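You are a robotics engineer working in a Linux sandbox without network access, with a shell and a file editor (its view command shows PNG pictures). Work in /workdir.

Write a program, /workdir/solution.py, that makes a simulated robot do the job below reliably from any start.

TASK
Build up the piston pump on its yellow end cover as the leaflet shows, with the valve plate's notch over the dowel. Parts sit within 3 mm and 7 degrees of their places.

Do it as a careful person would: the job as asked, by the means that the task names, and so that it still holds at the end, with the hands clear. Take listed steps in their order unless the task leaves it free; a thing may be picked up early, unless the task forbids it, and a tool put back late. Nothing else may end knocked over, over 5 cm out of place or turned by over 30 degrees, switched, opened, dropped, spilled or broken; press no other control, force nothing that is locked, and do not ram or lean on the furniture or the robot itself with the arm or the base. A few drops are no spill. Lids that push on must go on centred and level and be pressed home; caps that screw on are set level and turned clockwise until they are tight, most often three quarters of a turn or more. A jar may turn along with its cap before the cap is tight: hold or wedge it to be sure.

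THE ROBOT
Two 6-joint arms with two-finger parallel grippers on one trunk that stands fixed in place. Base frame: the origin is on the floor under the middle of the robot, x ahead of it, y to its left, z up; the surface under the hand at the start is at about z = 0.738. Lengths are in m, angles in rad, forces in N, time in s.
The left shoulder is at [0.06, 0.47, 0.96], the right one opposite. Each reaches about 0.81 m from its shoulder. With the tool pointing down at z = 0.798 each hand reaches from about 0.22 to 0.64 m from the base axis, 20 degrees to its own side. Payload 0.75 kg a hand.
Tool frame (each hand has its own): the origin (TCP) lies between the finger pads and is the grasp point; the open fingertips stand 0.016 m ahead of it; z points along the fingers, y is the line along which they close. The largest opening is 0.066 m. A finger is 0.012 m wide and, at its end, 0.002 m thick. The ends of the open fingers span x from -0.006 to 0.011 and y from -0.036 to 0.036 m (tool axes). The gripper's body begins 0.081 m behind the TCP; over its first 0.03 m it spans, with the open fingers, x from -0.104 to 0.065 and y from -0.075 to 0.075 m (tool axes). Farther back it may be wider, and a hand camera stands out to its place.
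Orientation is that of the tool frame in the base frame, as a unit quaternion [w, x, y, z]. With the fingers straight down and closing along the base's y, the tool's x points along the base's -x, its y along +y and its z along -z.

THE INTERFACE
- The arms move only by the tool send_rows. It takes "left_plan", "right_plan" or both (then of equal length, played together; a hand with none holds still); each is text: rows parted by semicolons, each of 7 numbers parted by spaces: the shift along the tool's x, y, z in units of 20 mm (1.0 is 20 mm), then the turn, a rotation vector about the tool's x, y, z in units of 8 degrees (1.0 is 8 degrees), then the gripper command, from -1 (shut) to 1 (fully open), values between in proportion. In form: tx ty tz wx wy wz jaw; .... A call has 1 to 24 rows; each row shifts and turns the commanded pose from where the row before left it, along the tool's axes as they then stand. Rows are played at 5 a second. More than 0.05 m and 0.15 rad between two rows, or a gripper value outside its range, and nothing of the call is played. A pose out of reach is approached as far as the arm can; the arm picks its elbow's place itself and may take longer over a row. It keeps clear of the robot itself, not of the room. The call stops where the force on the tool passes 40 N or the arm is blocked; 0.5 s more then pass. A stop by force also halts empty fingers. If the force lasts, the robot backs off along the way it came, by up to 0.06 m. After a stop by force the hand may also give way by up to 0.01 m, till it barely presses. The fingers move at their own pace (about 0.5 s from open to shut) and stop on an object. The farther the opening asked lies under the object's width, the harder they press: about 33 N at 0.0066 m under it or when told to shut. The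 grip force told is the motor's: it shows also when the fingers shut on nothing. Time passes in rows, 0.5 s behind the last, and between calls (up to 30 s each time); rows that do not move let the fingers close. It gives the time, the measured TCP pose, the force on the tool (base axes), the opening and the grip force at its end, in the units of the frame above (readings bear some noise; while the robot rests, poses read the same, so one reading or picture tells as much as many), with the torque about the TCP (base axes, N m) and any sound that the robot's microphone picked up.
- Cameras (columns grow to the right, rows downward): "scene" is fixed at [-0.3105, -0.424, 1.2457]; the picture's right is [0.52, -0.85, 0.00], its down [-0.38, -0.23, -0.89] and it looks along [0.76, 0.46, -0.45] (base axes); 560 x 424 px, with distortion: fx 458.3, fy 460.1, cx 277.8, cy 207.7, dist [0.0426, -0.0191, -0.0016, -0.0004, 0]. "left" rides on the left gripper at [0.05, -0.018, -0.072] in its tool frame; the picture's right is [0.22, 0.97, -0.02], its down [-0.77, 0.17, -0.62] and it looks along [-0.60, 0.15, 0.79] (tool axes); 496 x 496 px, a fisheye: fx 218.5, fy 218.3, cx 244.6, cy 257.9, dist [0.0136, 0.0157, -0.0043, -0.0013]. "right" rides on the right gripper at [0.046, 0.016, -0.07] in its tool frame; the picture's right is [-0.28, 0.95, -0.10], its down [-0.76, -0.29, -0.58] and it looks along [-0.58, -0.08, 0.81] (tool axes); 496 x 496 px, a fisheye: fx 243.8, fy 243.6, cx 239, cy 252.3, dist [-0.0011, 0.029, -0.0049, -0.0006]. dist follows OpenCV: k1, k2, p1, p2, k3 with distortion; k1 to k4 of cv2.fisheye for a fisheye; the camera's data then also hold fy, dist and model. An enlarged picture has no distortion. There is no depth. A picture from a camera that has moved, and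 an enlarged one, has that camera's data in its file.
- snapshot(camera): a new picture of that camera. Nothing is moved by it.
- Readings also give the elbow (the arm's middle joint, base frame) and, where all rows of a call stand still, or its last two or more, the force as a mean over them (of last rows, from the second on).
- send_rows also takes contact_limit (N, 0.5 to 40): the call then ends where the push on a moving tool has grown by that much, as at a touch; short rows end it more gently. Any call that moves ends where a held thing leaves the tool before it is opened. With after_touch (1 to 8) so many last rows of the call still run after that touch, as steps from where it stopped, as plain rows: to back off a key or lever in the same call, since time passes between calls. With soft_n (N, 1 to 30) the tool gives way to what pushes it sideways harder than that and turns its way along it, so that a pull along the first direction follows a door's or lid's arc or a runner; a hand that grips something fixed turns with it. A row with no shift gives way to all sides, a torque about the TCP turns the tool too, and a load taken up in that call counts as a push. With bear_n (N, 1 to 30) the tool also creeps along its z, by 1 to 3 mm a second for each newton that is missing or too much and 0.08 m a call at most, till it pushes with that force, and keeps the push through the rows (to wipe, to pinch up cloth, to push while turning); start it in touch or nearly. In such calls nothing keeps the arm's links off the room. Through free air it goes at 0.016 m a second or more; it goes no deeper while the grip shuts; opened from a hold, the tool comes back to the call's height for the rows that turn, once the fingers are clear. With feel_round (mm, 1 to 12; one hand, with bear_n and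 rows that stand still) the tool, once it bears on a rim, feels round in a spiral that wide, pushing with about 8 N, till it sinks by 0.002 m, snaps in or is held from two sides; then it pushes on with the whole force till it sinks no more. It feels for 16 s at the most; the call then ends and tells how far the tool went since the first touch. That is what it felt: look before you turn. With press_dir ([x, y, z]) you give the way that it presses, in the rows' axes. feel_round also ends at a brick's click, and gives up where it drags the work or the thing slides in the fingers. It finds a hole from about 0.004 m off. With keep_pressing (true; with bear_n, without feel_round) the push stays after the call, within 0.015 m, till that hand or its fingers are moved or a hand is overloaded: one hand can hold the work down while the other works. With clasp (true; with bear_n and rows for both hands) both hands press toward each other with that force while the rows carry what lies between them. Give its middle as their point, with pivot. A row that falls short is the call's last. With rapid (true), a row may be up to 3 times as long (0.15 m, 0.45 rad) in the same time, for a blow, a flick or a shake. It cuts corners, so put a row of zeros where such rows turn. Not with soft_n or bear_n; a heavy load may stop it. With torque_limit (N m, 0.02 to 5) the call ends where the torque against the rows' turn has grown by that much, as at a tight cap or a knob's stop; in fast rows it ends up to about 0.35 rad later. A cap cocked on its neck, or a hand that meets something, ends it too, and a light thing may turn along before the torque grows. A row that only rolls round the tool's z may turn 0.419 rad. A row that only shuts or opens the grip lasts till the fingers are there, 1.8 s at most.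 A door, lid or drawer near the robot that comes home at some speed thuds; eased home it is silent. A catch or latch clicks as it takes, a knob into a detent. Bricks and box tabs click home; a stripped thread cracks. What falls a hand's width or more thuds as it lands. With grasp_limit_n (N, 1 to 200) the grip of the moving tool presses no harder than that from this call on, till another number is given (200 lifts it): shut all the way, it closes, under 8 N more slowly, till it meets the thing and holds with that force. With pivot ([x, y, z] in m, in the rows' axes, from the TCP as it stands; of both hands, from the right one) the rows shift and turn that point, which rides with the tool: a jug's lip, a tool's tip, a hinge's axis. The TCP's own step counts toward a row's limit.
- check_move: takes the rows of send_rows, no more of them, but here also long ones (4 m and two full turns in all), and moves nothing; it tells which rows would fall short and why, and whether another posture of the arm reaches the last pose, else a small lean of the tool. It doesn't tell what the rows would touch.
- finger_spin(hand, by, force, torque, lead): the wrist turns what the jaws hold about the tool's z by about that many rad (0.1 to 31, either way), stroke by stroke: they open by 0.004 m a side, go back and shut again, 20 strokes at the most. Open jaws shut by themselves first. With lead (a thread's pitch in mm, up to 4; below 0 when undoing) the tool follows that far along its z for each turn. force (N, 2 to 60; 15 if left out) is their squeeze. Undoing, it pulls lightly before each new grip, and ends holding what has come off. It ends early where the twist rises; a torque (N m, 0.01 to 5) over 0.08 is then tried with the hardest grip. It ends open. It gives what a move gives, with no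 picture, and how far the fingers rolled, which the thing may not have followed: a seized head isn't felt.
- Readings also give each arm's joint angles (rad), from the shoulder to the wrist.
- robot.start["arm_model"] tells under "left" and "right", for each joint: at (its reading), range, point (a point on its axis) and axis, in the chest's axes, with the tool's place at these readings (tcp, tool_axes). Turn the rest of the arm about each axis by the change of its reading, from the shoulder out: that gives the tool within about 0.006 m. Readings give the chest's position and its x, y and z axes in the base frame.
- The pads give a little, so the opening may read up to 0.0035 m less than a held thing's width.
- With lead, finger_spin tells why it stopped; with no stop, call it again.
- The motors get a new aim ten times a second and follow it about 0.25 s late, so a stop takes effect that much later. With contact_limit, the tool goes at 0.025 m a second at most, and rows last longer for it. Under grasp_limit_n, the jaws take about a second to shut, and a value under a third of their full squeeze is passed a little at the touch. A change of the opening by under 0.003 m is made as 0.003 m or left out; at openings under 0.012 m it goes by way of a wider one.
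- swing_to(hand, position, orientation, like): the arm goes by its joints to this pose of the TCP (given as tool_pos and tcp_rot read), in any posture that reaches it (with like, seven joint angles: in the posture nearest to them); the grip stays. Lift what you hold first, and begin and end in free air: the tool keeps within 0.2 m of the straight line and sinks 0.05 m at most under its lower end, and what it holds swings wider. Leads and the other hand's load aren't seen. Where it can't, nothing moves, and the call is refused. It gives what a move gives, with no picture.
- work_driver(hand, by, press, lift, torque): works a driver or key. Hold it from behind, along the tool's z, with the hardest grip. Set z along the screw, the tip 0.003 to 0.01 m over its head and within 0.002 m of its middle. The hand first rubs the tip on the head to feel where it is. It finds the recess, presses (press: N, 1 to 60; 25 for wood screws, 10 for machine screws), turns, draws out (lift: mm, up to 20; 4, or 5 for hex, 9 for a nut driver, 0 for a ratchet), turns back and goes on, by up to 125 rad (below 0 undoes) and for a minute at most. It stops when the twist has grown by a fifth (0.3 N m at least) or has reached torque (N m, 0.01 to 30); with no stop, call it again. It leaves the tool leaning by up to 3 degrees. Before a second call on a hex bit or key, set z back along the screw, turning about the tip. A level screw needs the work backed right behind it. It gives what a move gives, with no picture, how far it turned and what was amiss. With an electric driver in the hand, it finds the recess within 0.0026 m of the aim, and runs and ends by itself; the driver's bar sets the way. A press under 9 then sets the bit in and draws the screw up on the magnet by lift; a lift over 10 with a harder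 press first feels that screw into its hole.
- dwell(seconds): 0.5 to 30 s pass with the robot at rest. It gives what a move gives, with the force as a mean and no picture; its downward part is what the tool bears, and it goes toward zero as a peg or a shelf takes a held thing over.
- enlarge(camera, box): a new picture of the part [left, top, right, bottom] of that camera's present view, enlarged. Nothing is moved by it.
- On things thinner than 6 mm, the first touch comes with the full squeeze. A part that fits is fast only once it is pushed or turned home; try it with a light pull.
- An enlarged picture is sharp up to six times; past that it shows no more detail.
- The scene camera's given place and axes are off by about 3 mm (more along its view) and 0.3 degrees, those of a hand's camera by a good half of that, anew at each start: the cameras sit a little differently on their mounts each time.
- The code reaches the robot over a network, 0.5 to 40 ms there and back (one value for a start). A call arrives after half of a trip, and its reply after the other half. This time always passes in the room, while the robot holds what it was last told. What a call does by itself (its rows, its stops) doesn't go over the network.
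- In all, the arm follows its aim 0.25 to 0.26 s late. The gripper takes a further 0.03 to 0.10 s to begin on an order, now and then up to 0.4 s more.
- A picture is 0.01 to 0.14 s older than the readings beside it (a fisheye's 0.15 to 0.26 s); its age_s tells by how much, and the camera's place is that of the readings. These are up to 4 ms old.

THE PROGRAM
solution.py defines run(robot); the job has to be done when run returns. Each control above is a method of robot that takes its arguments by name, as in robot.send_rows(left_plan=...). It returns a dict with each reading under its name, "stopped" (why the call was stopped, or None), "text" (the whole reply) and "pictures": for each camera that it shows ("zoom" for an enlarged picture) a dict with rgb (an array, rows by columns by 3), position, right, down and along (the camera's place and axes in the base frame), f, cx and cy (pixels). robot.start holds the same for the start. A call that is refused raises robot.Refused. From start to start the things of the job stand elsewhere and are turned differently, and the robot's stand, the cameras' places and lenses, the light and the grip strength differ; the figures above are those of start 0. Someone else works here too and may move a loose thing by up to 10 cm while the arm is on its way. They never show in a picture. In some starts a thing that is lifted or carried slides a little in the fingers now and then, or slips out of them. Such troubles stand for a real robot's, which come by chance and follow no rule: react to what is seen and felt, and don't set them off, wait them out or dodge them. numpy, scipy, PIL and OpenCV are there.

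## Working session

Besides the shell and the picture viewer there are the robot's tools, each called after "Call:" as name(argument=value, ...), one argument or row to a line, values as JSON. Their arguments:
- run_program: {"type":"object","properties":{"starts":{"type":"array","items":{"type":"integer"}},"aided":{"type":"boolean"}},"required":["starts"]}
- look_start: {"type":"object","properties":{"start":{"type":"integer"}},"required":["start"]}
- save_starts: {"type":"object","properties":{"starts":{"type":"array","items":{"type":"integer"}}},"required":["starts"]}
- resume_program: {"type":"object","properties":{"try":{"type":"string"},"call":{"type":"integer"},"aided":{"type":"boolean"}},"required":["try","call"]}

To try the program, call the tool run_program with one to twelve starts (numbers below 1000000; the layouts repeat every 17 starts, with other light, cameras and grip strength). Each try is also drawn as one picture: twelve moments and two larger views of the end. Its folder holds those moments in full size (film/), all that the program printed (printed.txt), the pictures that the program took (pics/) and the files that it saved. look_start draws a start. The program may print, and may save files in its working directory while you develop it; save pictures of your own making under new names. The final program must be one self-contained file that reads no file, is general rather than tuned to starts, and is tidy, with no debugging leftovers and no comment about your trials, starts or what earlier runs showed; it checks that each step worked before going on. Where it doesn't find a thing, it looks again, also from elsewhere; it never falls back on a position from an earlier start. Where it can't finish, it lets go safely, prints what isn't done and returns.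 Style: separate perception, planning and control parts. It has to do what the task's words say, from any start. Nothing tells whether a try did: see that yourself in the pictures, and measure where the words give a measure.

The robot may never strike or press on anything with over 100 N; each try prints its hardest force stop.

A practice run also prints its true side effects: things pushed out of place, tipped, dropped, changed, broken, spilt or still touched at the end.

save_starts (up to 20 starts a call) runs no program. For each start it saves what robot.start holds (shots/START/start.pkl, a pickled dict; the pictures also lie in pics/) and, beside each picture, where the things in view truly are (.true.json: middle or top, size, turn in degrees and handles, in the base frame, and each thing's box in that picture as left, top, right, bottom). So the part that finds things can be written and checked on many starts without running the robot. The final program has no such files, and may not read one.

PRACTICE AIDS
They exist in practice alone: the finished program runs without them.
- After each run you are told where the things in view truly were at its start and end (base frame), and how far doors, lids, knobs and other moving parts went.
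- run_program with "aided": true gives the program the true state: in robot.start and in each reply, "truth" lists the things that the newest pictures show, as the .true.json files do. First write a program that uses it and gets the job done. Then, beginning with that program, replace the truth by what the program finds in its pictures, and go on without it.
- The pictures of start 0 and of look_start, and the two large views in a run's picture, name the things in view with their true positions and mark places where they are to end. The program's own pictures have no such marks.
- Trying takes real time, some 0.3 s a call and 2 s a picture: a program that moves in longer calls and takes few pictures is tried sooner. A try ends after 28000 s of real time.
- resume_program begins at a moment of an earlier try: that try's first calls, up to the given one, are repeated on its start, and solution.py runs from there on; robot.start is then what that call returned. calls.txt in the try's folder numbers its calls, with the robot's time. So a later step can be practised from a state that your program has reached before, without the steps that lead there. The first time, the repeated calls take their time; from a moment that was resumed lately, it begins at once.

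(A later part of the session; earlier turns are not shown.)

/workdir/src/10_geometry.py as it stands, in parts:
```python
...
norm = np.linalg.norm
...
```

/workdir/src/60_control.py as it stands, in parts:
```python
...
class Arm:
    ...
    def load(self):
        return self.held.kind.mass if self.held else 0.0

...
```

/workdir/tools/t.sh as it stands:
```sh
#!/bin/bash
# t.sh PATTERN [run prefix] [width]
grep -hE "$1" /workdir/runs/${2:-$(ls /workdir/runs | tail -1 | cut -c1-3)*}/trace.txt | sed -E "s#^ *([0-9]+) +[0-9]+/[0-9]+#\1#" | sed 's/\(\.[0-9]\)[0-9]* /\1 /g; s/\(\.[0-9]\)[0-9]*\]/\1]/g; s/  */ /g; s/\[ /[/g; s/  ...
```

Call:
run_program(
  starts=[151,122,144],
)

```text
start 151: the program ran to its end; ended at 1292 s after 1211 calls; force stops 0; side effects: none; picture: runs/053_start151/film.png
truly, at the start (base frame, m): valve plate middle [0.345, 0.037, 0.766], turned -37.0 degrees; cylinder barrel middle [0.562, 0.061, 0.766], turned 4.0 degrees; barrel spring middle [0.315, 0.319, 0.75], turned 141.0 degrees; ball guide middle [0.534, 0.29, 0.752], turned 99.0 degrees; retainer plate middle [0.328, 0.123, 0.764], turned 94.0 degrees; drive shaft middle [0.571, -0.392, 0.813], turned -81.0 degrees; thrust plate middle [0.308, 0.209, 0.767], turned 122.0 degrees; pump piston middle [0.405, -0.116, 0.771], turned -150.0 degrees; pump piston middle [0.527, -0.183, 0.771], turned 6.0 degrees; pump piston middle [0.378, -0.276, 0.771], turned 66.0 degrees; pump piston middle [0.415, -0.36, 0.771], turned 171.0 degrees; pump piston middle [0.559, -0.188, 0.771], turned 105.0 degrees; pump piston middle [0.627, -0.246, 0.771], turned 64.0 degrees; pump piston middle [0.661, -0.19, 0.771], turned -154.0 degrees; parts board middle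 [0.374, 0.133, 0.754], turned -78.0 degrees; pump end cover middle [0.502, -0.083, 0.763], turned -66.0 degrees
truly, at the end (base frame, m): valve plate middle [0.502, -0.082, 0.78], turned -67.0 degrees; cylinder barrel middle [0.501, -0.082, 0.806], turned 38.0 degrees; ball guide middle [0.501, -0.082, 0.848], turned 154.0 degrees; retainer plate middle [0.501, -0.082, 0.85], turned 140.0 degrees; drive shaft middle [0.501, -0.082, 0.819], turned -82.0 degrees; thrust plate middle [0.501, -0.081, 0.863], turned 137.0 degrees; pump piston middle [0.518, -0.091, 0.831], turned -82.0 degrees; pump piston middle [0.489, -0.067, 0.831], turned -119.0 degrees; pump piston middle [0.505, -0.063, 0.831], turned -110.0 degrees; pump piston middle [0.518, -0.074, 0.831], turned -42.0 degrees; pump piston middle [0.481, -0.082, 0.831], turned 35.0 degrees; pump piston middle [0.505, -0.101, 0.831], turned 140.0 degrees; pump piston middle [0.488, -0.097, 0.831], turned -155.0 degrees; piston block middle [0.53, -0.338, 0.759], turned -76.0 degrees; parts board middle [0.374, 0.133, 0.754], turned -78.0 degrees; pump end cover middle [0.502, -0.083, 0.763], turned -66.0 degrees
The pump is built up.

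start 122: the program ran to its end; ended at 1332 s after 1227 calls; force stops 0; side effects: none; picture: runs/053_start122/film.png
truly, at the start (base frame, m): valve plate middle [0.409, 0.213, 0.76], turned 133.0 degrees; cylinder barrel middle [0.534, 0.191, 0.769], turned 143.0 degrees; barrel spring middle [0.335, 0.102, 0.744], turned -169.0 degrees; ball guide middle [0.558, 0.344, 0.755], turned -39.0 degrees; retainer plate middle [0.422, 0.299, 0.758], turned 62.0 degrees; drive shaft middle [0.445, -0.307, 0.807], turned -83.0 degrees; thrust plate middle [0.437, 0.386, 0.761], turned -44.0 degrees; pump piston middle [0.321, -0.093, 0.765], turned 8.0 degrees; pump piston middle [0.411, -0.215, 0.769], turned -136.0 degrees; pump piston middle [0.332, -0.216, 0.765], turned 153.0 degrees; pump piston middle [0.531, -0.364, 0.765], turned -16.0 degrees; pump piston middle [0.552, -0.014, 0.765], turned -3.0 degrees; pump piston middle [0.573, -0.14, 0.765], turned -121.0 degrees; pump piston middle [0.55, -0.233, 0.765], turned 113.0 degrees; parts board middle [0.47, 0.292, 0.748], turned -99.0 degrees; pump end cover middle [0.449, 0.012, 0.757], turned -74.0 degrees
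truly, at the end (base frame, m): valve plate middle [0.45, 0.012, 0.774], turned -75.0 degrees; cylinder barrel middle [0.449, 0.011, 0.8], turned -178.0 degrees; barrel spring middle [0.449, 0.011, 0.828], turned -133.0 degrees; ball guide middle [0.45, 0.011, 0.841], turned -23.0 degrees; retainer plate middle [0.45, 0.01, 0.844], turned 78.0 degrees; drive shaft middle [0.449, 0.011, 0.813], turned -136.0 degrees; thrust plate middle [0.45, 0.011, 0.857], turned -63.0 degrees; pump piston middle [0.441, 0.028, 0.824], turned -167.0 degrees; pump piston middle [0.43, 0.015, 0.824], turned 111.0 degrees; pump piston middle [0.434, -0.002, 0.824], turned 90.0 degrees; pump piston middle [0.458, 0.028, 0.824], turned 143.0 degrees; pump piston middle [0.45, -0.009, 0.824], turned -4.0 degrees; pump piston middle [0.468, 0.015, 0.824], turned -19.0 degrees; pump piston middle [0.465, -0.001, 0.824], turned -176.0 degrees; parts board middle [0.471, 0.292, 0.748], turned -100.0 degrees; piston block middle [0.433, -0.24, 0.753], turned -100.0 degrees
The pump is built up.

start 144: the program ran to its end; ended at 1637 s after 1405 calls; force stops 0; side effects: none; picture: runs/053_start144/film.png
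truly, at the start (base frame, m): valve plate middle [0.318, 0.069, 0.768], turned 165.0 degrees; cylinder barrel middle [0.295, 0.353, 0.768], turned -167.0 degrees; barrel spring middle [0.337, 0.129, 0.761], turned -56.0 degrees; ball guide middle [0.583, 0.195, 0.754], turned -78.0 degrees; retainer plate middle [0.281, 0.148, 0.767], turned 120.0 degrees; drive shaft middle [0.709, -0.261, 0.815], turned 48.0 degrees; thrust plate middle [0.246, 0.229, 0.769], turned 142.0 degrees; pump piston middle [0.555, -0.328, 0.774], turned -10.0 degrees; pump piston middle [0.541, -0.245, 0.774], turned -139.0 degrees; pump piston middle [0.596, -0.403, 0.774], turned 15.0 degrees; pump piston middle [0.719, -0.377, 0.774], turned -145.0 degrees; pump piston middle [0.643, 0.007, 0.774], turned 97.0 degrees; pump piston middle [0.658, -0.194, 0.778], turned -132.0 degrees; pump piston middle [0.612, -0.367, 0.774], turned 118.0 degrees; parts board middle [0.326, 0.169, 0.757], turned -66.0 degrees; pump end cover middle [0.558, -0.027, 0.765], turned -58.0 degrees
truly, at the end (base frame, m): valve plate middle [0.558, -0.027, 0.782], turned -58.0 degrees; cylinder barrel middle [0.557, -0.027, 0.808], turned -58.0 degrees; ball guide middle [0.557, -0.027, 0.85], turned -41.0 degrees; retainer plate middle [0.557, -0.027, 0.852], turned 97.0 degrees; drive shaft middle [0.557, -0.027, 0.821], turned 31.0 degrees; thrust plate middle [0.557, -0.027, 0.866], turned -150.0 degrees; pump piston middle [0.575, -0.033, 0.833], turned 102.0 degrees; pump piston middle [0.547, -0.043, 0.833], turned -135.0 degrees; pump piston middle [0.538, -0.029, 0.833], turned 159.0 degrees; pump piston middle [0.563, -0.045, 0.833], turned 174.0 degrees; parts board middle [0.306, 0.165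, 0.757], turned -69.0 degrees; piston block middle [0.652, -0.225, 0.761], turned -52.0 degrees
Trying again: the ball guide is no longer where it was
Trying again: stopped in row 6 (right hand): the held thing left the tool; the commanded pose is now the measured one
Trying again: the thrust plate is no longer where it was
The pump is built up.
```

```bash
cd /workdir; tools/t.sh "TROUBLE|REPLY|RESTATE|SWING|ENTER F|Error|END" | head -50; R=$(ls runs | tail -1 | cut -c1-3); grep -h STEADY runs/$R*/trace.txt | awk '{print $6}' | paste -sd' '; python3 - <<E
import pickle,glob,numpy as np
np.set_printoptions(precision=0,suppress=True,linewidth=200)
for r in sorted(glob.glob('/workdir/runs/$R*')+['/workdir/runs/049_start144','/workdir/runs/046_start122']):
    L=[e for e in pickle.load(open(r+'/log.pkl','rb'))['log'] if e['t']=='send' and 'ways' in e and e['hand']=='right']
    d=np.array([e['aim']-e['joints'] for e in L])*1e3
    import re
    F=np.array([[float(x) for x in re.findall(r'\[(.*?)\]',l)[1].split()] for l in open(r+'/trace.txt') if ' follow ' in l])
    print(r[-12:],*[c.mean(0) for c in np.array_split(d,3)],'follow err %.2f %.2f'%tuple(np.percentile(np.linalg.norm(F,axis=1),[50,90])))
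E
```

```text
3 RESTATE right [-0.9 -1.2 -1.5]
6 RESTATE left [-0.9 -2.3 -4.2]
1227 END real 3700 cpu 38
3 RESTATE right [-1.9 3.0 -2.2]
6 RESTATE left [0.1 -1.3 -5.6]
391 TROUBLE the ball guide is no longer where it was
482 REPLY stopped in row 6 (right hand): the held thing left the tool; the commanded pose is now the measured one []
482 TROUBLE stopped in row 6 (right hand): the held thing left the tool; the commanded pose is now the measured one
485 RESTATE right [-1.2 -1.2 -0.4]
493 RESTATE left [-1.9 -0.6 -1.7]
556 ENTER False
1342 TROUBLE the thrust plate is no longer where it was
1405 END real 3583 cpu 42
3 RESTATE right [-1.2 -1.0 -1.5]
6 RESTATE left [-0.6 -1.2 -6.4]
1211 END real 2909 cpu 41
F6 F6 F6 F6 F6 F6 F6 F6 F6 F6 F6 F6 F6 F6 F6 F6 F6 F6 F6 F6 F6 F6 F6 F6 F6 F6 F6 F6 F6 F6 F6 F6 F6 F6 F6 F6 F6 F6 F6 F6 F6 F6 F6 F6 F6
046_start122 [ -3.  -5.   7.  -7. -11.   3.] [-2.  4. -3. -6.  0.  3.] [-4.  7. -3. -2. -0. -3.] follow err 2.25 5.93
049_start144 [  2. -20.  -9.  26.   1.  -8.] [  0. -16.  -5.  27.   6.  -9.] [ -0. -20.   1.  29.  -1.  -9.] follow err 2.27 5.84
053_start122 [  1. -15.  -9.  -0.  -2.   0.] [  2. -14. -10.  -2.   0.   3.] [ -0.  -9. -19.  -1.   4.   2.] follow err 1.91 4.31
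053_start144 [  2. -18. -14.  -1.  -0.   4.] [  0. -20.   1.  11.  -6.  -8.] [  1. -23.   1.   9.  -6.  -7.] follow err 1.88 3.87
053_start151 [  2. -19.  -9.  -2.  -1.   4.] [  5. -20.  -3.  -1.  -5.   6.] [  5. -19.  -3.  -2.  -7.   4.] follow err 1.35 3.29
```

```bash
cd /workdir; awk '$1>=455 && $1<=560' runs/053_start144/trace.txt | grep -E "PICK|HELD|bear|open|TROUB|rec ret|ODD|LOWER|ENTER" | sed -E 's#^ *([0-9]+) +[0-9]+/[0-9]+#\1#; s/  */ /g' | cut -c1-120 | head -60; awk '$1>=478 && $1<=485' runs/053_start144/trace.txt | cut -c1-140
```

```text
455 open 66.0 -> 66.1
457 rec retainer plate [276.2 148.34 767.92] 16.6 dz 0.3
458 open 66.0 -> 66.1
461 rec retainer plate [276.28 148.51 767.66] 16.5 dz 0.0
477 LOWER -1.7 f 1.7 -> 2.5
478 open 55.0 -> 57.0
479 open 0.0 -> 56.6
480 bear r 4.0 771.9330025643061 [ 0.69 -1.03 1.76] 6.8
481 HELD retainer plate True [-0.63 -0.88 -0.15] [-1.44 0.99 -0.02] tilt 5.7 M 0.17
482 TROUBLE stopped in row 6 (right hand): the held thing left the tool; the commanded pose is now the measured one
488 open 66.0 -> 66.1
493 open 66.0 -> 66.1
496 ODD retainer plate [254.28 150.42 769.79] tilt 3.1
496 PICK retainer plate [254.28 150.42 769.79] right lean 39 head 115 -> 47 cost 0.73 real 554 cpu 21
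499 open 66.0 -> 66.1
501 rec retainer plate [254.26 150.06 767.13] 10.7 dz 0.2
503 open 66.0 -> 66.1
505 rec retainer plate [254.24 150.38 767.22] 10.9 dz 0.1
518 LOWER 0.7 f 3.1 -> 3.3
519 open 55.0 -> 57.0
520 open 0.0 -> 56.6
521 bear r 4.0 773.4494922928043 [ 0.49 -0.04 1.81] 8.8
522 HELD retainer plate True [-0.73 0.99 -0.5 ] [-0.37 0.84 -0.29] tilt 6.2 M 0.21
528 HELD retainer plate True [0.94 0.97 0.67] [-0.32 0.06 0.16] tilt 1.3 M 0.09
535 HELD retainer plate True [-0.11 -0.18 -0.37] [-0.21 0. 0.26] tilt 0.2 M 0.09
552 LOWER 4.5 f 0.6 -> 6.4
556 HELD retainer plate True [-0.69 -1.99 -0.24] [ 0.31 -0.07 -0.16] tilt 0.9 M 0.09
556 ENTER False
 478  601/526     open 55.0 -> 57.0
 479  602/527     open 0.0 -> 56.6
 480  607/533     bear r 4.0 771.9330025643061 [ 0.69 -1.03  1.76] 6.8
 481  607/534   fit r retainer plate q1.00 [ 0.6  -1.38 -0.88] [-1.02 -0.3  -0.27]
 481  607/534   HELD retainer plate True [-0.63 -0.88 -0.15] [-1.44  0.99 -0.02] tilt 5.7 M 0.17
 482  609/537 REPLY stopped in row 6 (right hand): the held thing left the tool; the commanded pose is now the measured one []
 482  609/537 TROUBLE stopped in row 6 (right hand): the held thing left the tool; the commanded pose is now the measured one
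 482  609/537 RECOVER
 482  609/537 CHECKPOINT rk retainer plate
 485  612/539 RESTATE right [-1.29 -1.22 -0.45]
 485  612/539     follow [275.11 136.85 839.95] [ 3.    4.39 19.58]
```

```bash
cd /workdir; awk '$1>=450 && $1<=477' runs/053_start144/trace.txt | grep -E "PICK|step|follow"| sed -E 's#^ *([0-9]+) +[0-9]+/[0-9]+#\1#; s/  */ /g' | cut -c1-140; python3 - <<E
import pickle,glob,numpy as np
np.set_printoptions(precision=3,suppress=True,linewidth=200)
L=[e for e in pickle.load(open('/workdir/runs/053_start144/log.pkl','rb'))['log'] if e['t']=='send' and 477<=e['call']<=490]
for e in L: print(e['call'],e['hand'][0],e['joints'],e['aim']-e['joints'],e['tool'][:3,3],e['ft'][:3])
E
sed -n 480,486p runs/053_start144/calls.txt; ls runs/053_start144/film; cat tools/pics.py
```

```text
452 PICK retainer plate [275.65 149.43 768.74] right lean 39 head 89 -> 67 cost 1.13 real 502 cpu 18
453 follow [391.68 405.76 983.02] [ 0.01 -0.31 -0.45]
455 follow [275.55 139.21 829.11] [-2.15 -1.1 0.43]
458 follow [276.09 138.12 792.86] [ 0.32 -0.22 1.25]
462 step [ 0.09 -0.83 1.12] [-0. -0.07 -0.13] f -2.1
463 step [0.73 0.42 0.76] [0. 0.07 0.3 ] f 2.0
464 step [ 0.59 1.02 -0.56] [0.17 0.04 0.22] f 3.0
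465 step [-0.56 0.92 1.39] [ 0.44 0.03 -0.11] f 1.9
466 step [-1.14 -3.94 -6.01] [ 0.38 0.52 -0.17] f 0.5
467 step [ 0.04 -0.11 0.81] [ 0.03 -0.04 -0.29] f -2.9
468 step [0.12 0.66 1.94] [ 0.06 0.05 -0.23] f -3.2
469 step [-0.64 -0.17 -2.06] [-0.02 -0.4 0.12] f 2.0
470 step [-0.55 -0.18 0.86] [-0.03 -0.36 0.1 ] f 2.0
471 step [-0.4 0.05 0.11] [-0.05 -0.17 0.13] f 2.2
472 step [-0.5 0.07 -0.77] [-0.07 -0.14 0.14] f 1.7
473 step [-0.88 -1.18 -0.07] [-0.09 -0.11 0.14] f 2.0
474 step [-0.06 0.06 1.66] [ 0.08 -0.77 -0.08] f 2.4
475 step [0.22 0.95 2.55] [-0.05 -0.57 0.06] f 1.8
476 step [0.21 0.93 3.54] [-0.02 -0.57 0.17] f 2.7
477 step [-0.2 0.07 1.62] [ 0.06 -0.77 0.29] f 2.5
477 r [1.163 0.942 1.193 0.559 0.427 2.213] [ 0.006 -0.008 -0.019  0.005 -0.    -0.001] [0.276 0.138 0.77 ] [-1.7 -5.5  2.5]
478 r [1.164 0.943 1.193 0.572 0.426 2.194] [ 0.006 -0.009 -0.018 -0.009  0.001  0.018] [0.275 0.139 0.77 ] [-2.1 -4.9  3. ]
479 r [1.164 0.943 1.193 0.572 0.426 2.194] [ 0.006 -0.009 -0.018 -0.009  0.001  0.018] [0.275 0.139 0.77 ] [-1.9 -5.6  3.6]
480 r [1.132 0.962 1.15  0.683 0.527 2.151] [ 0.     0.009 -0.01   0.003  0.016  0.004] [0.276 0.138 0.772] [-1.2 -3.1  6.8]
483 r [1.131 0.945 1.151 0.66  0.552 2.181] [ 0.     0.    -0.    -0.002  0.     0.001] [0.275 0.137 0.78 ] [-0.4 -1.4 -0.3]
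484 r [1.132 0.813 1.13  0.551 0.637 2.311] [ 0.002 -0.015 -0.013  0.004  0.009  0.004] [0.279 0.142 0.86 ] [ 2.1  2.1 -3.2]
487 r [ 0.811  0.866  0.7   -0.183  1.134 -2.831] [-0.006  0.001 -0.046 -0.     0.013 -0.008] [ 0.531 -0.024  0.928] [-7.7 -7.8 -1.5]
488 r [ 0.811  0.868  0.691 -0.184  1.139 -2.834] [-0.006 -0.001 -0.037  0.001  0.007 -0.006] [ 0.532 -0.024  0.93 ] [-9.  -8.4 -0.9]
489 r [ 0.811  0.868  0.691 -0.184  1.139 -2.834] [-0.006 -0.001 -0.037  0.001  0.007 -0.006] [ 0.532 -0.024  0.93 ] [-8.9 -8.1 -1.4]
480 607.0 s send_rows
481 607.0 s enlarge
482 609.2 s send_rows
483 610.0 s send_rows
484 611.7 s send_rows
485 612.5 s swing_to
486 617.8 s send_rows
00_0s.png
01_51s.png
02_98s.png
03_153s.png
04_241s.png
05_371s.png
06_599s.png
07_740s.png
08_912s.png
09_1125s.png
10_1383s.png
11_1637s.png
# pics.py RUN:call,call RUN:lo-hi ... [w=400] -> v/a.png
from fits import *
ims=[];w=400;cols=4
for a in sys.argv[1:]:
    if a.startswith('w='): w=int(a[2:]);continue
    if a.startswith('c='): cols=int(a[2:]);continue
    run,cs=a.split(':');d=load(run)
    for c in cs.split(','):
        lo,hi=(c.split('-')*2)[:2]
        for k in d['piccalls']:
            if int(lo)<=k<=int(hi):
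                im=pic(d,dict(call=k))['rgb'].copy();cv2.putText(im,'%s %d'%(run,k),(4,16),0,.5,(255,255,0));ims.append(im)
print(len(ims));mont(ims[:20],'/workdir/v/a.png',cols,w)
```

Call:
run_program(
  starts=[170,172,173,174,175,176,179,180,181,182,183,184],
)

```text
start 170: the program ran to its end; ended at 1438 s after 1265 calls; force stops 0; side effects: none; picture: runs/054_start170/film.png
truly, at the start (base frame, m): valve plate middle [0.4, 0.194, 0.768], turned 22.0 degrees; cylinder barrel middle [0.671, 0.183, 0.768], turned -27.0 degrees; barrel spring middle [0.501, 0.265, 0.761], turned 157.0 degrees; ball guide middle [0.595, 0.38, 0.754], turned 25.0 degrees; retainer plate middle [0.38, 0.108, 0.766], turned 76.0 degrees; drive shaft middle [0.417, -0.388, 0.815], turned -79.0 degrees; thrust plate middle [0.421, 0.279, 0.769], turned -1.0 degrees; pump piston middle [0.282, -0.06, 0.773], turned -112.0 degrees; pump piston middle [0.252, -0.28, 0.773], turned -88.0 degrees; pump piston middle [0.362, -0.353, 0.777], turned -48.0 degrees; pump piston middle [0.263, -0.355, 0.773], turned -37.0 degrees; pump piston middle [0.536, -0.181, 0.773], turned -76.0 degrees; pump piston middle [0.397, -0.164, 0.773], turned -95.0 degrees; pump piston middle [0.411, -0.347, 0.777], turned 35.0 degrees; parts board middle [0.447, 0.182, 0.756], turned -104.0 degrees; pump end cover middle [0.456, -0.071, 0.765], turned -121.0 degrees
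truly, at the end (base frame, m): valve plate middle [0.456, -0.071, 0.782], turned -123.0 degrees; cylinder barrel middle [0.456, -0.072, 0.808], turned -18.0 degrees; barrel spring middle [0.456, -0.071, 0.836], turned 154.0 degrees; ball guide middle [0.456, -0.072, 0.85], turned 35.0 degrees; retainer plate middle [0.456, -0.072, 0.852], turned 136.0 degrees; drive shaft middle [0.456, -0.072, 0.821], turned -105.0 degrees; thrust plate middle [0.457, -0.072, 0.865], turned -7.0 degrees; pump piston middle [0.472, -0.082, 0.833], turned -66.0 degrees; pump piston middle [0.445, -0.055, 0.833], turned -172.0 degrees; pump piston middle [0.442, -0.086, 0.832], turned -130.0 degrees; pump piston middle [0.458, -0.091, 0.833], turned -2.0 degrees; pump piston middle [0.474, -0.065, 0.833], turned 15.0 degrees; pump piston middle [0.462, -0.053, 0.833], turned -123.0 degrees; piston block middle [0.386, -0.329, 0.761], turned -82.0 degrees; parts board middle [0.444, 0.182, 0.756], turned -104.0 degrees; pump end cover middle [0.456, -0.071, 0.765], turned -121.0 degrees
Trying again: the retainer plate sits tight on its spigot
The pump is built up.

start 172: the program ran to its end; ended at 1502 s after 1302 calls; force stops 0; side effects: none; picture: runs/054_start172/film.png
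truly, at the start (base frame, m): valve plate middle [0.36, 0.288, 0.766], turned 90.0 degrees; cylinder barrel middle [0.432, 0.316, 0.775], turned -5.0 degrees; barrel spring middle [0.604, 0.11, 0.75], turned 55.0 degrees; ball guide middle [0.366, -0.057, 0.752], turned 84.0 degrees; retainer plate middle [0.379, 0.114, 0.765], turned -82.0 degrees; drive shaft middle [0.505, -0.367, 0.813], turned -65.0 degrees; thrust plate middle [0.369, 0.201, 0.767], turned -172.0 degrees; pump piston middle [0.543, -0.187, 0.772], turned 102.0 degrees; pump piston middle [0.355, -0.375, 0.772], turned -61.0 degrees; pump piston middle [0.376, -0.282, 0.772], turned 104.0 degrees; pump piston middle [0.412, -0.46, 0.772], turned -44.0 degrees; pump piston middle [0.588, -0.104, 0.772], turned 4.0 degrees; pump piston middle [0.486, -0.182, 0.772], turned -44.0 degrees; pump piston middle [0.564, -0.237, 0.772], turned 59.0 degrees; piston block middle [0.478, -0.304, 0.759], turned -88.0 degrees; pump end cover middle [0.491, -0.068, 0.763], turned -140.0 degrees
truly, at the end (base frame, m): valve plate middle [0.491, -0.068, 0.78], turned -142.0 degrees; cylinder barrel middle [0.491, -0.069, 0.806], turned 67.0 degrees; barrel spring middle [0.491, -0.07, 0.834], turned 82.0 degrees; ball guide middle [0.491, -0.07, 0.848], turned 138.0 degrees; retainer plate middle [0.491, -0.07, 0.85], turned -37.0 degrees; drive shaft middle [0.491, -0.069, 0.819], turned -75.0 degrees; thrust plate middle [0.491, -0.07, 0.864], turned -164.0 degrees; pump piston middle [0.511, -0.069, 0.831], turned -152.0 degrees; pump piston middle [0.474, -0.079, 0.831], turned -97.0 degrees; pump piston middle [0.503, -0.054, 0.831], turned -89.0 degrees; pump piston middle [0.486, -0.051, 0.831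], turned -159.0 degrees; pump piston middle [0.488, -0.089, 0.831], turned 24.0 degrees; pump piston middle [0.504, -0.084, 0.831], turned 6.0 degrees; pump piston middle [0.473, -0.062, 0.831], turned -31.0 degrees; piston block middle [0.479, -0.304, 0.759], turned -88.0 degrees; parts board middle [0.418, 0.209, 0.755], turned -85.0 degrees
Trying again: the retainer plate sits tight on its spigot
The pump is built up.

start 173: the program ran to its end; ended at 1433 s after 1292 calls; force stops 0; side effects: none; picture: runs/054_start173/film.png
truly, at the start (base frame, m): valve plate middle [0.409, 0.213, 0.765], turned 133.0 degrees; cylinder barrel middle [0.534, 0.191, 0.774], turned 143.0 degrees; barrel spring middle [0.335, 0.102, 0.749], turned -169.0 degrees; ball guide middle [0.558, 0.344, 0.76], turned -39.0 degrees; retainer plate middle [0.422, 0.299, 0.763], turned 62.0 degrees; drive shaft middle [0.445, -0.307, 0.812], turned -83.0 degrees; thrust plate middle [0.437, 0.386, 0.766], turned -44.0 degrees; pump piston middle [0.321, -0.093, 0.77], turned 8.0 degrees; pump piston middle [0.411, -0.215, 0.774], turned -136.0 degrees; pump piston middle [0.332, -0.216, 0.77], turned 153.0 degrees; pump piston middle [0.531, -0.364, 0.77], turned -16.0 degrees; pump piston middle [0.552, -0.014, 0.77], turned -3.0 degrees; pump piston middle [0.573, -0.14, 0.77], turned -121.0 degrees; pump piston middle [0.55, -0.233, 0.77], turned 113.0 degrees; parts board middle [0.47, 0.292, 0.753], turned -99.0 degrees; pump end cover middle [0.449, 0.012, 0.762], turned -74.0 degrees
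truly, at the end (base frame, m): valve plate middle [0.449, 0.012, 0.779], turned -75.0 degrees; cylinder barrel middle [0.449, 0.011, 0.805], turned -175.0 degrees; barrel spring middle [0.449, 0.01, 0.832], turned -128.0 degrees; ball guide middle [0.449, 0.011, 0.846], turned -20.0 degrees; retainer plate middle [0.449, 0.011, 0.849], turned 81.0 degrees; drive shaft middle [0.449, 0.011, 0.818], turned -127.0 degrees; thrust plate middle [0.449, 0.01, 0.862], turned -82.0 degrees; pump piston middle [0.43, 0.013, 0.829], turned 121.0 degrees; pump piston middle [0.435, -0.003, 0.829], turned 91.0 degrees; pump piston middle [0.456, 0.029, 0.829], turned 160.0 degrees; pump piston middle [0.451, -0.009, 0.829], turned 5.0 degrees; pump piston middle [0.468, 0.016, 0.829], turned -14.0 degrees; pump piston middle [0.466, 0.0, 0.829], turned 173.0 degrees; parts board middle [0.47, 0.292, 0.753], turned -100.0 degrees; piston block middle [0.434, -0.24, 0.758], turned -101.0 degrees
The pump is built up.

start 174: the program ran to its end; ended at 1459 s after 1305 calls; force stops 0; side effects: none; picture: runs/054_start174/film.png
truly, at the start (base frame, m): valve plate middle [0.404, 0.115, 0.771], turned -147.0 degrees; cylinder barrel middle [0.519, 0.116, 0.78], turned 91.0 degrees; barrel spring middle [0.494, 0.43, 0.755], turned -161.0 degrees; ball guide middle [0.611, 0.325, 0.757], turned 29.0 degrees; retainer plate middle [0.404, 0.203, 0.77], turned -68.0 degrees; drive shaft middle [0.48, -0.335, 0.818], turned -79.0 degrees; thrust plate middle [0.402, 0.291, 0.772], turned -44.0 degrees; pump piston middle [0.329, -0.239, 0.777], turned 6.0 degrees; pump piston middle [0.377, -0.277, 0.777], turned -3.0 degrees; pump piston middle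 [0.355, -0.322, 0.777], turned -56.0 degrees; pump piston middle [0.382, -0.413, 0.777], turned 29.0 degrees; pump piston middle [0.439, -0.137, 0.777], turned -90.0 degrees; pump piston middle [0.56, -0.236, 0.777], turned 149.0 degrees; pump piston middle [0.48, -0.293, 0.781], turned 160.0 degrees; pump end cover middle [0.484, -0.02, 0.768], turned -73.0 degrees; parts board middle [0.451, 0.204, 0.76], turned -89.0 degrees
truly, at the end (base frame, m): valve plate middle [0.484, -0.02, 0.785], turned -74.0 degrees; cylinder barrel middle [0.484, -0.021, 0.811], turned -175.0 degrees; barrel spring middle [0.485, -0.02, 0.839], turned -126.0 degrees; ball guide middle [0.485, -0.021, 0.853], turned 125.0 degrees; retainer plate middle [0.485, -0.021, 0.856], turned -21.0 degrees; drive shaft middle [0.485, -0.021, 0.824], turned -41.0 degrees; thrust plate middle [0.485, -0.022, 0.869], turned -45.0 degrees; pump piston middle [0.486, -0.04, 0.836], turned 7.0 degrees; pump piston middle [0.47, -0.034, 0.836], turned -48.0 degrees; pump piston middle [0.465, -0.018, 0.836], turned -139.0 degrees; pump piston middle [0.475, -0.004, 0.836], turned -107.0 degrees; pump piston middle [0.503, -0.015, 0.836], turned 37.0 degrees; pump piston middle [0.501, -0.032, 0.836], turned -92.0 degrees; pump piston middle [0.491, -0.003, 0.836], turned -4.0 degrees; piston block middle [0.457, -0.271, 0.764], turned -90.0 degrees; parts board middle [0.451, 0.203, 0.76], turned -89.0 degrees
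Trying again: the drive shaft cannot be made out in the fingers
The pump is built up.

start 175: the program ran to its end; ended at 1400 s after 1244 calls; force stops 0; side effects: none; picture: runs/054_start175/film.png
truly, at the start (base frame, m): valve plate middle [0.325, 0.175, 0.771], turned -170.0 degrees; cylinder barrel middle [0.34, -0.086, 0.771], turned -158.0 degrees; barrel spring middle [0.569, 0.178, 0.755], turned -95.0 degrees; ball guide middle [0.386, 0.387, 0.766], turned -169.0 degrees; retainer plate middle [0.319, 0.264, 0.769], turned 117.0 degrees; drive shaft middle [0.534, -0.327, 0.818], turned -52.0 degrees; thrust plate middle [0.315, 0.351, 0.772], turned -155.0 degrees; pump piston middle [0.401, -0.271, 0.776], turned 53.0 degrees; pump piston middle [0.326, -0.292, 0.776], turned 10.0 degrees; pump piston middle [0.357, -0.329, 0.776], turned 136.0 degrees; pump piston middle [0.414, -0.375, 0.776], turned -3.0 degrees; pump piston middle [0.403, -0.148, 0.776], turned 180.0 degrees; pump piston middle [0.53, -0.243, 0.78], turned -157.0 degrees; pump piston middle [0.68, -0.278, 0.776], turned 122.0 degrees; pump end cover middle [0.483, -0.006, 0.768], turned -80.0 degrees; parts board middle [0.368, 0.266, 0.759], turned -87.0 degrees
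truly, at the end (base frame, m): valve plate middle [0.483, -0.005, 0.785], turned -80.0 degrees; cylinder barrel middle [0.483, -0.007, 0.811], turned -180.0 degrees; barrel spring middle [0.483, -0.008, 0.839], turned -33.0 degrees; ball guide middle [0.483, -0.008, 0.853], turned -167.0 degrees; retainer plate middle [0.483, -0.007, 0.855], turned 180.0 degrees; drive shaft middle [0.483, -0.007, 0.824], turned -80.0 degrees; thrust plate middle [0.483, -0.008, 0.868], turned -158.0 degrees; pump piston middle [0.475, 0.011, 0.836], turned -85.0 degrees; pump piston middle [0.483, -0.026, 0.835], turned -3.0 degrees; pump piston middle [0.464, -0.003, 0.836], turned 59.0 degrees; pump piston middle [0.468, -0.019, 0.835], turned -12.0 degrees; pump piston middle [0.492, 0.011, 0.836], turned -62.0 degrees; pump piston middle [0.498, -0.019, 0.836], turned -86.0 degrees; pump piston middle [0.502, -0.003, 0.836], turned -106.0 degrees; parts board middle [0.368, 0.266, 0.759], turned -87.0 degrees; piston block middle [0.506, -0.264, 0.764], turned -88.0 degrees
Trying again: stopped in row 4 (right hand): the held thing left the tool; the commanded pose is now the measured one
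The pump is built up.

start 176: the program ran to its end; ended at 1604 s after 1419 calls; force stops 0; side effects: none; picture: runs/054_start176/film.png
truly, at the start (base frame, m): valve plate middle [0.332, 0.149, 0.752], turned -123.0 degrees; cylinder barrel middle [0.523, 0.415, 0.752], turned -133.0 degrees; barrel spring middle [0.46, 0.132, 0.745], turned -96.0 degrees; ball guide middle [0.534, 0.187, 0.738], turned -146.0 degrees; retainer plate middle [0.315, 0.235, 0.75], turned -56.0 degrees; drive shaft middle [0.523, -0.304, 0.799], turned -2.0 degrees; thrust plate middle [0.297, 0.322, 0.753], turned 46.0 degrees; pump piston middle [0.35, -0.009, 0.757], turned -81.0 degrees; pump piston middle [0.338, -0.127, 0.757], turned -38.0 degrees; pump piston middle [0.344, -0.267, 0.757], turned 119.0 degrees; pump piston middle [0.56, -0.389, 0.757], turned -72.0 degrees; pump piston middle [0.609, -0.031, 0.757], turned 28.0 degrees; pump piston middle [0.591, -0.142, 0.757], turned 30.0 degrees; pump piston middle [0.609, -0.231, 0.757], turned -24.0 degrees; parts board middle [0.361, 0.245, 0.74], turned -79.0 degrees; pump end cover middle [0.475, -0.008, 0.749], turned -60.0 degrees
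truly, at the end (base frame, m): valve plate middle [0.475, -0.008, 0.766], turned -62.0 degrees; cylinder barrel middle [0.474, -0.009, 0.792], turned -112.0 degrees; barrel spring middle [0.475, -0.009, 0.82], turned -91.0 degrees; ball guide middle [0.474, -0.009, 0.834], turned -99.0 degrees; retainer plate middle [0.474, -0.009, 0.836], turned 43.0 degrees; drive shaft middle [0.474, -0.008, 0.805], turned 17.0 degrees; thrust plate middle [0.475, -0.009, 0.849], turned 70.0 degrees; pump piston middle [0.492, -0.016, 0.817], turned -19.0 degrees; pump piston middle [0.455, -0.01, 0.817], turned -120.0 degrees; pump piston middle [0.461, 0.006, 0.817], turned -1.0 degrees; pump piston middle [0.477, 0.011, 0.817], turned 129.0 degrees; pump piston middle [0.48, -0.027, 0.817], turned 80.0 degrees; parts board middle [0.361, 0.245, 0.74], turned -79.0 degrees; piston block middle [0.487, -0.246, 0.745], turned -79.0 degrees
Trying again: stopped in row 11 (left hand): the held thing left the tool; the commanded pose is now the measured one
Trying again: stopped in row 4 (right hand): the held thing left the tool; the commanded pose is now the measured one
Trying again: stopped in row 1 (right hand): the held thing left the tool; the commanded pose is now the measured one
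The pump is built up.

start 179: the program ran to its end; ended at 1409 s after 1280 calls; force stops 0; side effects: none; picture: runs/054_start179/film.png
truly, at the start (base frame, m): valve plate middle [0.439, 0.145, 0.762], turned 166.0 degrees; cylinder barrel middle [0.633, 0.245, 0.762], turned 88.0 degrees; barrel spring middle [0.337, 0.169, 0.746], turned 169.0 degrees; ball guide middle [0.512, 0.106, 0.757], turned 152.0 degrees; retainer plate middle [0.454, 0.232, 0.761], turned 69.0 degrees; drive shaft middle [0.375, -0.369, 0.809], turned -148.0 degrees; thrust plate middle [0.469, 0.318, 0.763], turned 117.0 degrees; pump piston middle [0.347, -0.051, 0.768], turned -46.0 degrees; pump piston middle [0.294, -0.116, 0.768], turned 174.0 degrees; pump piston middle [0.266, -0.354, 0.768], turned -142.0 degrees; pump piston middle [0.316, -0.435, 0.768], turned 62.0 degrees; pump piston middle [0.466, -0.203, 0.768], turned -172.0 degrees; pump piston middle [0.576, -0.306, 0.768], turned 136.0 degrees; pump piston middle [0.465, -0.252, 0.768], turned 68.0 degrees; piston block middle [0.365, -0.302, 0.755], turned -103.0 degrees; pump end cover middle [0.47, -0.038, 0.76], turned -105.0 degrees
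truly, at the end (base frame, m): valve plate middle [0.469, -0.038, 0.776], turned -106.0 degrees; cylinder barrel middle [0.469, -0.038, 0.802], turned 103.0 degrees; barrel spring middle [0.469, -0.038, 0.83], turned -132.0 degrees; ball guide middle [0.469, -0.038, 0.844], turned 178.0 degrees; retainer plate middle [0.469, -0.037, 0.847], turned 153.0 degrees; drive shaft middle [0.469, -0.038, 0.815], turned -179.0 degrees; thrust plate middle [0.47, -0.038, 0.86], turned 39.0 degrees; pump piston middle [0.488, -0.042, 0.827], turned 15.0 degrees; pump piston middle [0.454, -0.025, 0.827], turned 33.0 degrees; pump piston middle [0.46, -0.055, 0.827], turned 156.0 degrees; pump piston middle [0.45, -0.042, 0.827], turned -10.0 degrees; pump piston middle [0.484, -0.026, 0.827], turned -39.0 degrees; pump piston middle [0.477, -0.055, 0.827], turned -140.0 degrees; pump piston middle [0.469, -0.018, 0.827], turned -105.0 degrees; piston block middle [0.365, -0.302, 0.755], turned -103.0 degrees; parts board middle [0.486, 0.227, 0.751], turned -98.0 degrees
Trying again: the retainer plate is no longer where it was
Trying again: the thrust plate is no longer where it was
The pump is built up.

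start 180: the program ran to its end; ended at 1398 s after 1299 calls; force stops 0; side effects: none; picture: runs/054_start180/film.png
truly, at the start (base frame, m): valve plate middle [0.421, 0.117, 0.761], turned -126.0 degrees; cylinder barrel middle [0.51, 0.175, 0.77], turned -136.0 degrees; barrel spring middle [0.26, 0.115, 0.745], turned 5.0 degrees; ball guide middle [0.485, 0.323, 0.756], turned -91.0 degrees; retainer plate middle [0.394, 0.201, 0.759], turned 88.0 degrees; drive shaft middle [0.483, -0.364, 0.808], turned 89.0 degrees; thrust plate middle [0.368, 0.285, 0.762], turned 46.0 degrees; pump piston middle [0.322, -0.054, 0.766], turned -8.0 degrees; pump piston middle [0.334, -0.238, 0.766], turned -27.0 degrees; pump piston middle [0.333, -0.352, 0.766], turned 163.0 degrees; pump piston middle [0.478, -0.458, 0.766], turned 119.0 degrees; pump piston middle [0.523, -0.142, 0.766], turned -19.0 degrees; pump piston middle [0.427, -0.188, 0.766], turned -143.0 degrees; pump piston middle [0.615, -0.281, 0.766], turned -168.0 degrees; pump end cover middle [0.466, -0.056, 0.758], turned -72.0 degrees; piston block middle [0.45, -0.305, 0.754], turned -82.0 degrees
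truly, at the end (base frame, m): valve plate middle [0.465, -0.056, 0.775], turned -74.0 degrees; cylinder barrel middle [0.465, -0.056, 0.801], turned -71.0 degrees; barrel spring middle [0.465, -0.056, 0.829], turned 93.0 degrees; ball guide middle [0.465, -0.056, 0.843], turned 3.0 degrees; retainer plate middle [0.465, -0.056, 0.845], turned 134.0 degrees; drive shaft middle [0.465, -0.056, 0.814], turned 88.0 degrees; thrust plate middle [0.465, -0.057, 0.858], turned 4.0 degrees; pump piston middle [0.483, -0.05, 0.826], turned 98.0 degrees; pump piston middle [0.451, -0.07, 0.826], turned -76.0 degrees; pump piston middle [0.445, -0.053, 0.826], turned 73.0 degrees; pump piston middle [0.467, -0.075, 0.825], turned 161.0 degrees; pump piston middle [0.454, -0.039, 0.826], turned 64.0 degrees; pump piston middle [0.481, -0.066, 0.826], turned -42.0 degrees; piston block middle [0.45, -0.305, 0.754], turned -82.0 degrees; parts board middle [0.44, 0.216, 0.749], turned -73.0 degrees; pump end cover middle [0.466, -0.056, 0.758], turned -73.0 degrees
Trying again: the spring is no longer where it was
The pump is built up.

start 181: the program ran to its end; ended at 1404 s after 1267 calls; force stops 0; side effects: none; picture: runs/054_start181/film.png
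truly, at the start (base frame, m): valve plate middle [0.352, 0.124, 0.754], turned -170.0 degrees; cylinder barrel middle [0.577, 0.126, 0.754], turned 85.0 degrees; barrel spring middle [0.553, 0.224, 0.738], turned -180.0 degrees; ball guide middle [0.32, 0.017, 0.74], turned -100.0 degrees; retainer plate middle [0.339, 0.211, 0.752], turned -70.0 degrees; drive shaft middle [0.397, -0.289, 0.801], turned 139.0 degrees; thrust plate middle [0.323, 0.298, 0.755], turned 137.0 degrees; pump piston middle [0.375, -0.087, 0.759], turned 31.0 degrees; pump piston middle [0.354, -0.201, 0.763], turned 149.0 degrees; pump piston middle [0.443, -0.352, 0.759], turned -116.0 degrees; pump piston middle [0.559, -0.412, 0.759], turned 162.0 degrees; pump piston middle [0.573, -0.029, 0.759], turned -28.0 degrees; pump piston middle [0.637, -0.079, 0.759], turned -142.0 degrees; pump piston middle [0.6, -0.185, 0.759], turned -67.0 degrees; piston block middle [0.377, -0.224, 0.747], turned -95.0 degrees; parts board middle [0.385, 0.219, 0.742], turned -81.0 degrees
truly, at the end (base frame, m): valve plate middle [0.473, -0.039, 0.768], turned -91.0 degrees; cylinder barrel middle [0.473, -0.04, 0.794], turned 116.0 degrees; barrel spring middle [0.473, -0.04, 0.822], turned 178.0 degrees; ball guide middle [0.474, -0.04, 0.836], turned -78.0 degrees; retainer plate middle [0.473, -0.04, 0.838], turned 13.0 degrees; drive shaft middle [0.474, -0.04, 0.807], turned 91.0 degrees; thrust plate middle [0.474, -0.041, 0.851], turned 131.0 degrees; pump piston middle [0.485, -0.024, 0.819], turned 62.0 degrees; pump piston middle [0.456, -0.031, 0.818], turned 105.0 degrees; pump piston middle [0.469, -0.059, 0.818], turned -50.0 degrees; pump piston middle [0.456, -0.048, 0.818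], turned 171.0 degrees; pump piston middle [0.485, -0.055, 0.819], turned -11.0 degrees; piston block middle [0.379, -0.223, 0.747], turned -95.0 degrees; parts board middle [0.385, 0.219, 0.742], turned -80.0 degrees; pump end cover middle [0.473, -0.039, 0.751], turned -90.0 degrees
The pump is built up.

start 182: the program ran to its end; ended at 1744 s after 1499 calls; force stops 0; side effects: none; picture: runs/054_start182/film.png
truly, at the start (base frame, m): valve plate middle [0.494, 0.344, 0.768], turned 134.0 degrees; cylinder barrel middle [0.351, -0.022, 0.768], turned 12.0 degrees; barrel spring middle [0.581, 0.144, 0.761], turned 172.0 degrees; ball guide middle [0.351, 0.229, 0.754], turned -80.0 degrees; retainer plate middle [0.519, 0.17, 0.767], turned 98.0 degrees; drive shaft middle [0.506, -0.372, 0.815], turned -135.0 degrees; thrust plate middle [0.507, 0.257, 0.769], turned -68.0 degrees; pump piston middle [0.342, -0.105, 0.774], turned 109.0 degrees; pump piston middle [0.401, -0.105, 0.774], turned -124.0 degrees; pump piston middle [0.453, -0.332, 0.778], turned -39.0 degrees; pump piston middle [0.383, -0.337, 0.774], turned -147.0 degrees; pump piston middle [0.58, -0.082, 0.774], turned 161.0 degrees; pump piston middle [0.559, -0.147, 0.774], turned 10.0 degrees; pump piston middle [0.503, -0.33, 0.778], turned -29.0 degrees; pump end cover middle [0.501, -0.009, 0.766], turned -91.0 degrees; piston block middle [0.477, -0.31, 0.761], turned -87.0 degrees
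truly, at the end (base frame, m): valve plate middle [0.501, -0.009, 0.782], turned -93.0 degrees; cylinder barrel middle [0.5, -0.009, 0.808], turned 8.0 degrees; barrel spring middle [0.5, -0.009, 0.836], turned -165.0 degrees; ball guide middle [0.5, -0.009, 0.85], turned -14.0 degrees; retainer plate middle [0.501, -0.009, 0.853], turned 110.0 degrees; drive shaft middle [0.5, -0.009, 0.822], turned -110.0 degrees; thrust plate middle [0.509, 0.256, 0.769], turned -66.0 degrees; pump piston middle [0.52, -0.011, 0.833], turned 178.0 degrees; pump piston middle [0.413, -0.069, 0.753], turned 177.0 degrees; pump piston middle [0.484, 0.001, 0.833], turned -153.0 degrees; pump piston middle [0.498, 0.01, 0.833], turned 44.0 degrees; pump piston middle [0.514, 0.005, 0.833], turned -55.0 degrees; pump piston middle [0.511, -0.025, 0.834], turned 64.0 degrees; pump piston middle [0.482, -0.016, 0.833], turned -99.0 degrees; piston block middle [0.48, -0.31, 0.761], turned -86.0 degrees; parts board middle [0.556, 0.263, 0.757], turned -81.0 degrees
Trying again: the retainer plate sits tight on its spigot
Trying again: stopped in row 7 (right hand): the held thing left the tool; the commanded pose is now the measured one
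Trying again: the piston is out of reach
Trying again: the piston is out of reach
Trying again: the piston is out of reach
Trying again: the piston is out of reach
Trying again: the piston is out of reach
Trying again: the piston is out of reach
Trying again: the piston is out of reach
Stopping, as the piston is out of reach. Not fitted: piston, thrust plate.

start 183: the program ran to its end; ended at 1385 s after 1282 calls; force stops 0; side effects: none; picture: runs/054_start183/film.png
truly, at the start (base frame, m): valve plate middle [0.358, 0.211, 0.757], turned -28.0 degrees; cylinder barrel middle [0.306, 0.038, 0.757], turned -32.0 degrees; barrel spring middle [0.604, 0.123, 0.741], turned 81.0 degrees; ball guide middle [0.403, 0.125, 0.743], turned 173.0 degrees; retainer plate middle [0.367, 0.3, 0.756], turned -122.0 degrees; drive shaft middle [0.381, -0.288, 0.804], turned 109.0 degrees; thrust plate middle [0.378, 0.386, 0.758], turned 157.0 degrees; pump piston middle [0.286, -0.173, 0.763], turned -104.0 degrees; pump piston middle [0.343, -0.198, 0.767], turned 12.0 degrees; pump piston middle [0.262, -0.21, 0.763], turned 33.0 degrees; pump piston middle [0.303, -0.367, 0.763], turned -36.0 degrees; pump piston middle [0.531, -0.12, 0.763], turned 140.0 degrees; pump piston middle [0.393, -0.205, 0.767], turned 135.0 degrees; pump piston middle [0.523, -0.259, 0.763], turned 53.0 degrees; parts board middle [0.416, 0.293, 0.746], turned -97.0 degrees; pump end cover middle [0.436, 0.017, 0.754], turned -100.0 degrees
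truly, at the end (base frame, m): valve plate middle [0.436, 0.018, 0.771], turned -100.0 degrees; cylinder barrel middle [0.435, 0.017, 0.797], turned 56.0 degrees; barrel spring middle [0.435, 0.017, 0.825], turned 112.0 degrees; ball guide middle [0.435, 0.017, 0.839], turned -142.0 degrees; retainer plate middle [0.435, 0.017, 0.842], turned -99.0 degrees; drive shaft middle [0.435, 0.017, 0.81], turned 71.0 degrees; thrust plate middle [0.435, 0.017, 0.854], turned 120.0 degrees; pump piston middle [0.428, -0.001, 0.822], turned -63.0 degrees; pump piston middle [0.445, 0.0, 0.822], turned -150.0 degrees; pump piston middle [0.45, 0.03, 0.822], turned -113.0 degrees; pump piston middle [0.454, 0.014, 0.822], turned 136.0 degrees; parts board middle [0.416, 0.294, 0.746], turned -97.0 degrees; piston block middle [0.364, -0.222, 0.75], turned -98.0 degrees; pump end cover middle [0.436, 0.017, 0.754], turned -100.0 degrees
The pump is built up.

start 184: the program ran to its end; ended at 1313 s after 1236 calls; force stops 0; side effects: none; picture: runs/054_start184/film.png
truly, at the start (base frame, m): valve plate middle [0.354, 0.099, 0.772], turned 105.0 degrees; cylinder barrel middle [0.332, -0.113, 0.772], turned -101.0 degrees; barrel spring middle [0.415, 0.127, 0.765], turned 5.0 degrees; ball guide middle [0.591, 0.284, 0.758], turned 67.0 degrees; retainer plate middle [0.359, 0.186, 0.77], turned 82.0 degrees; drive shaft middle [0.486, -0.352, 0.819], turned -131.0 degrees; thrust plate middle [0.365, 0.275, 0.773], turned 46.0 degrees; pump piston middle [0.328, -0.242, 0.777], turned 97.0 degrees; pump piston middle [0.329, -0.334, 0.777], turned 79.0 degrees; pump piston middle [0.351, -0.287, 0.777], turned 5.0 degrees; pump piston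 middle [0.345, -0.422, 0.777], turned -77.0 degrees; pump piston middle [0.415, -0.178, 0.777], turned -154.0 degrees; pump piston middle [0.537, -0.147, 0.777], turned 83.0 degrees; pump piston middle [0.562, -0.26, 0.777], turned -127.0 degrees; parts board middle [0.407, 0.184, 0.76], turned -93.0 degrees; pump end cover middle [0.482, -0.041, 0.769], turned -85.0 degrees
truly, at the end (base frame, m): valve plate middle [0.482, -0.041, 0.786], turned -85.0 degrees; cylinder barrel middle [0.483, -0.042, 0.812], turned -84.0 degrees; barrel spring middle [0.483, -0.043, 0.839], turned 20.0 degrees; ball guide middle [0.483, -0.043, 0.853], turned 64.0 degrees; retainer plate middle [0.483, -0.043, 0.856], turned 172.0 degrees; drive shaft middle [0.483, -0.043, 0.825], turned 131.0 degrees; thrust plate middle [0.484, -0.044, 0.869], turned 49.0 degrees; pump piston middle [0.466, -0.053, 0.836], turned 43.0 degrees; pump piston middle [0.464, -0.036, 0.836], turned -12.0 degrees; pump piston middle [0.48, -0.062, 0.836], turned 11.0 degrees; pump piston middle [0.493, -0.026, 0.836], turned 96.0 degrees; pump piston middle [0.502, -0.041, 0.836], turned -51.0 degrees; pump piston middle [0.476, -0.024, 0.836], turned -67.0 degrees; pump piston middle [0.496, -0.057, 0.836], turned -59.0 degrees; piston block middle [0.469, -0.287, 0.765], turned -97.0 degrees; parts board middle [0.406, 0.185, 0.76], turned -93.0 degrees
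The pump is built up.
```

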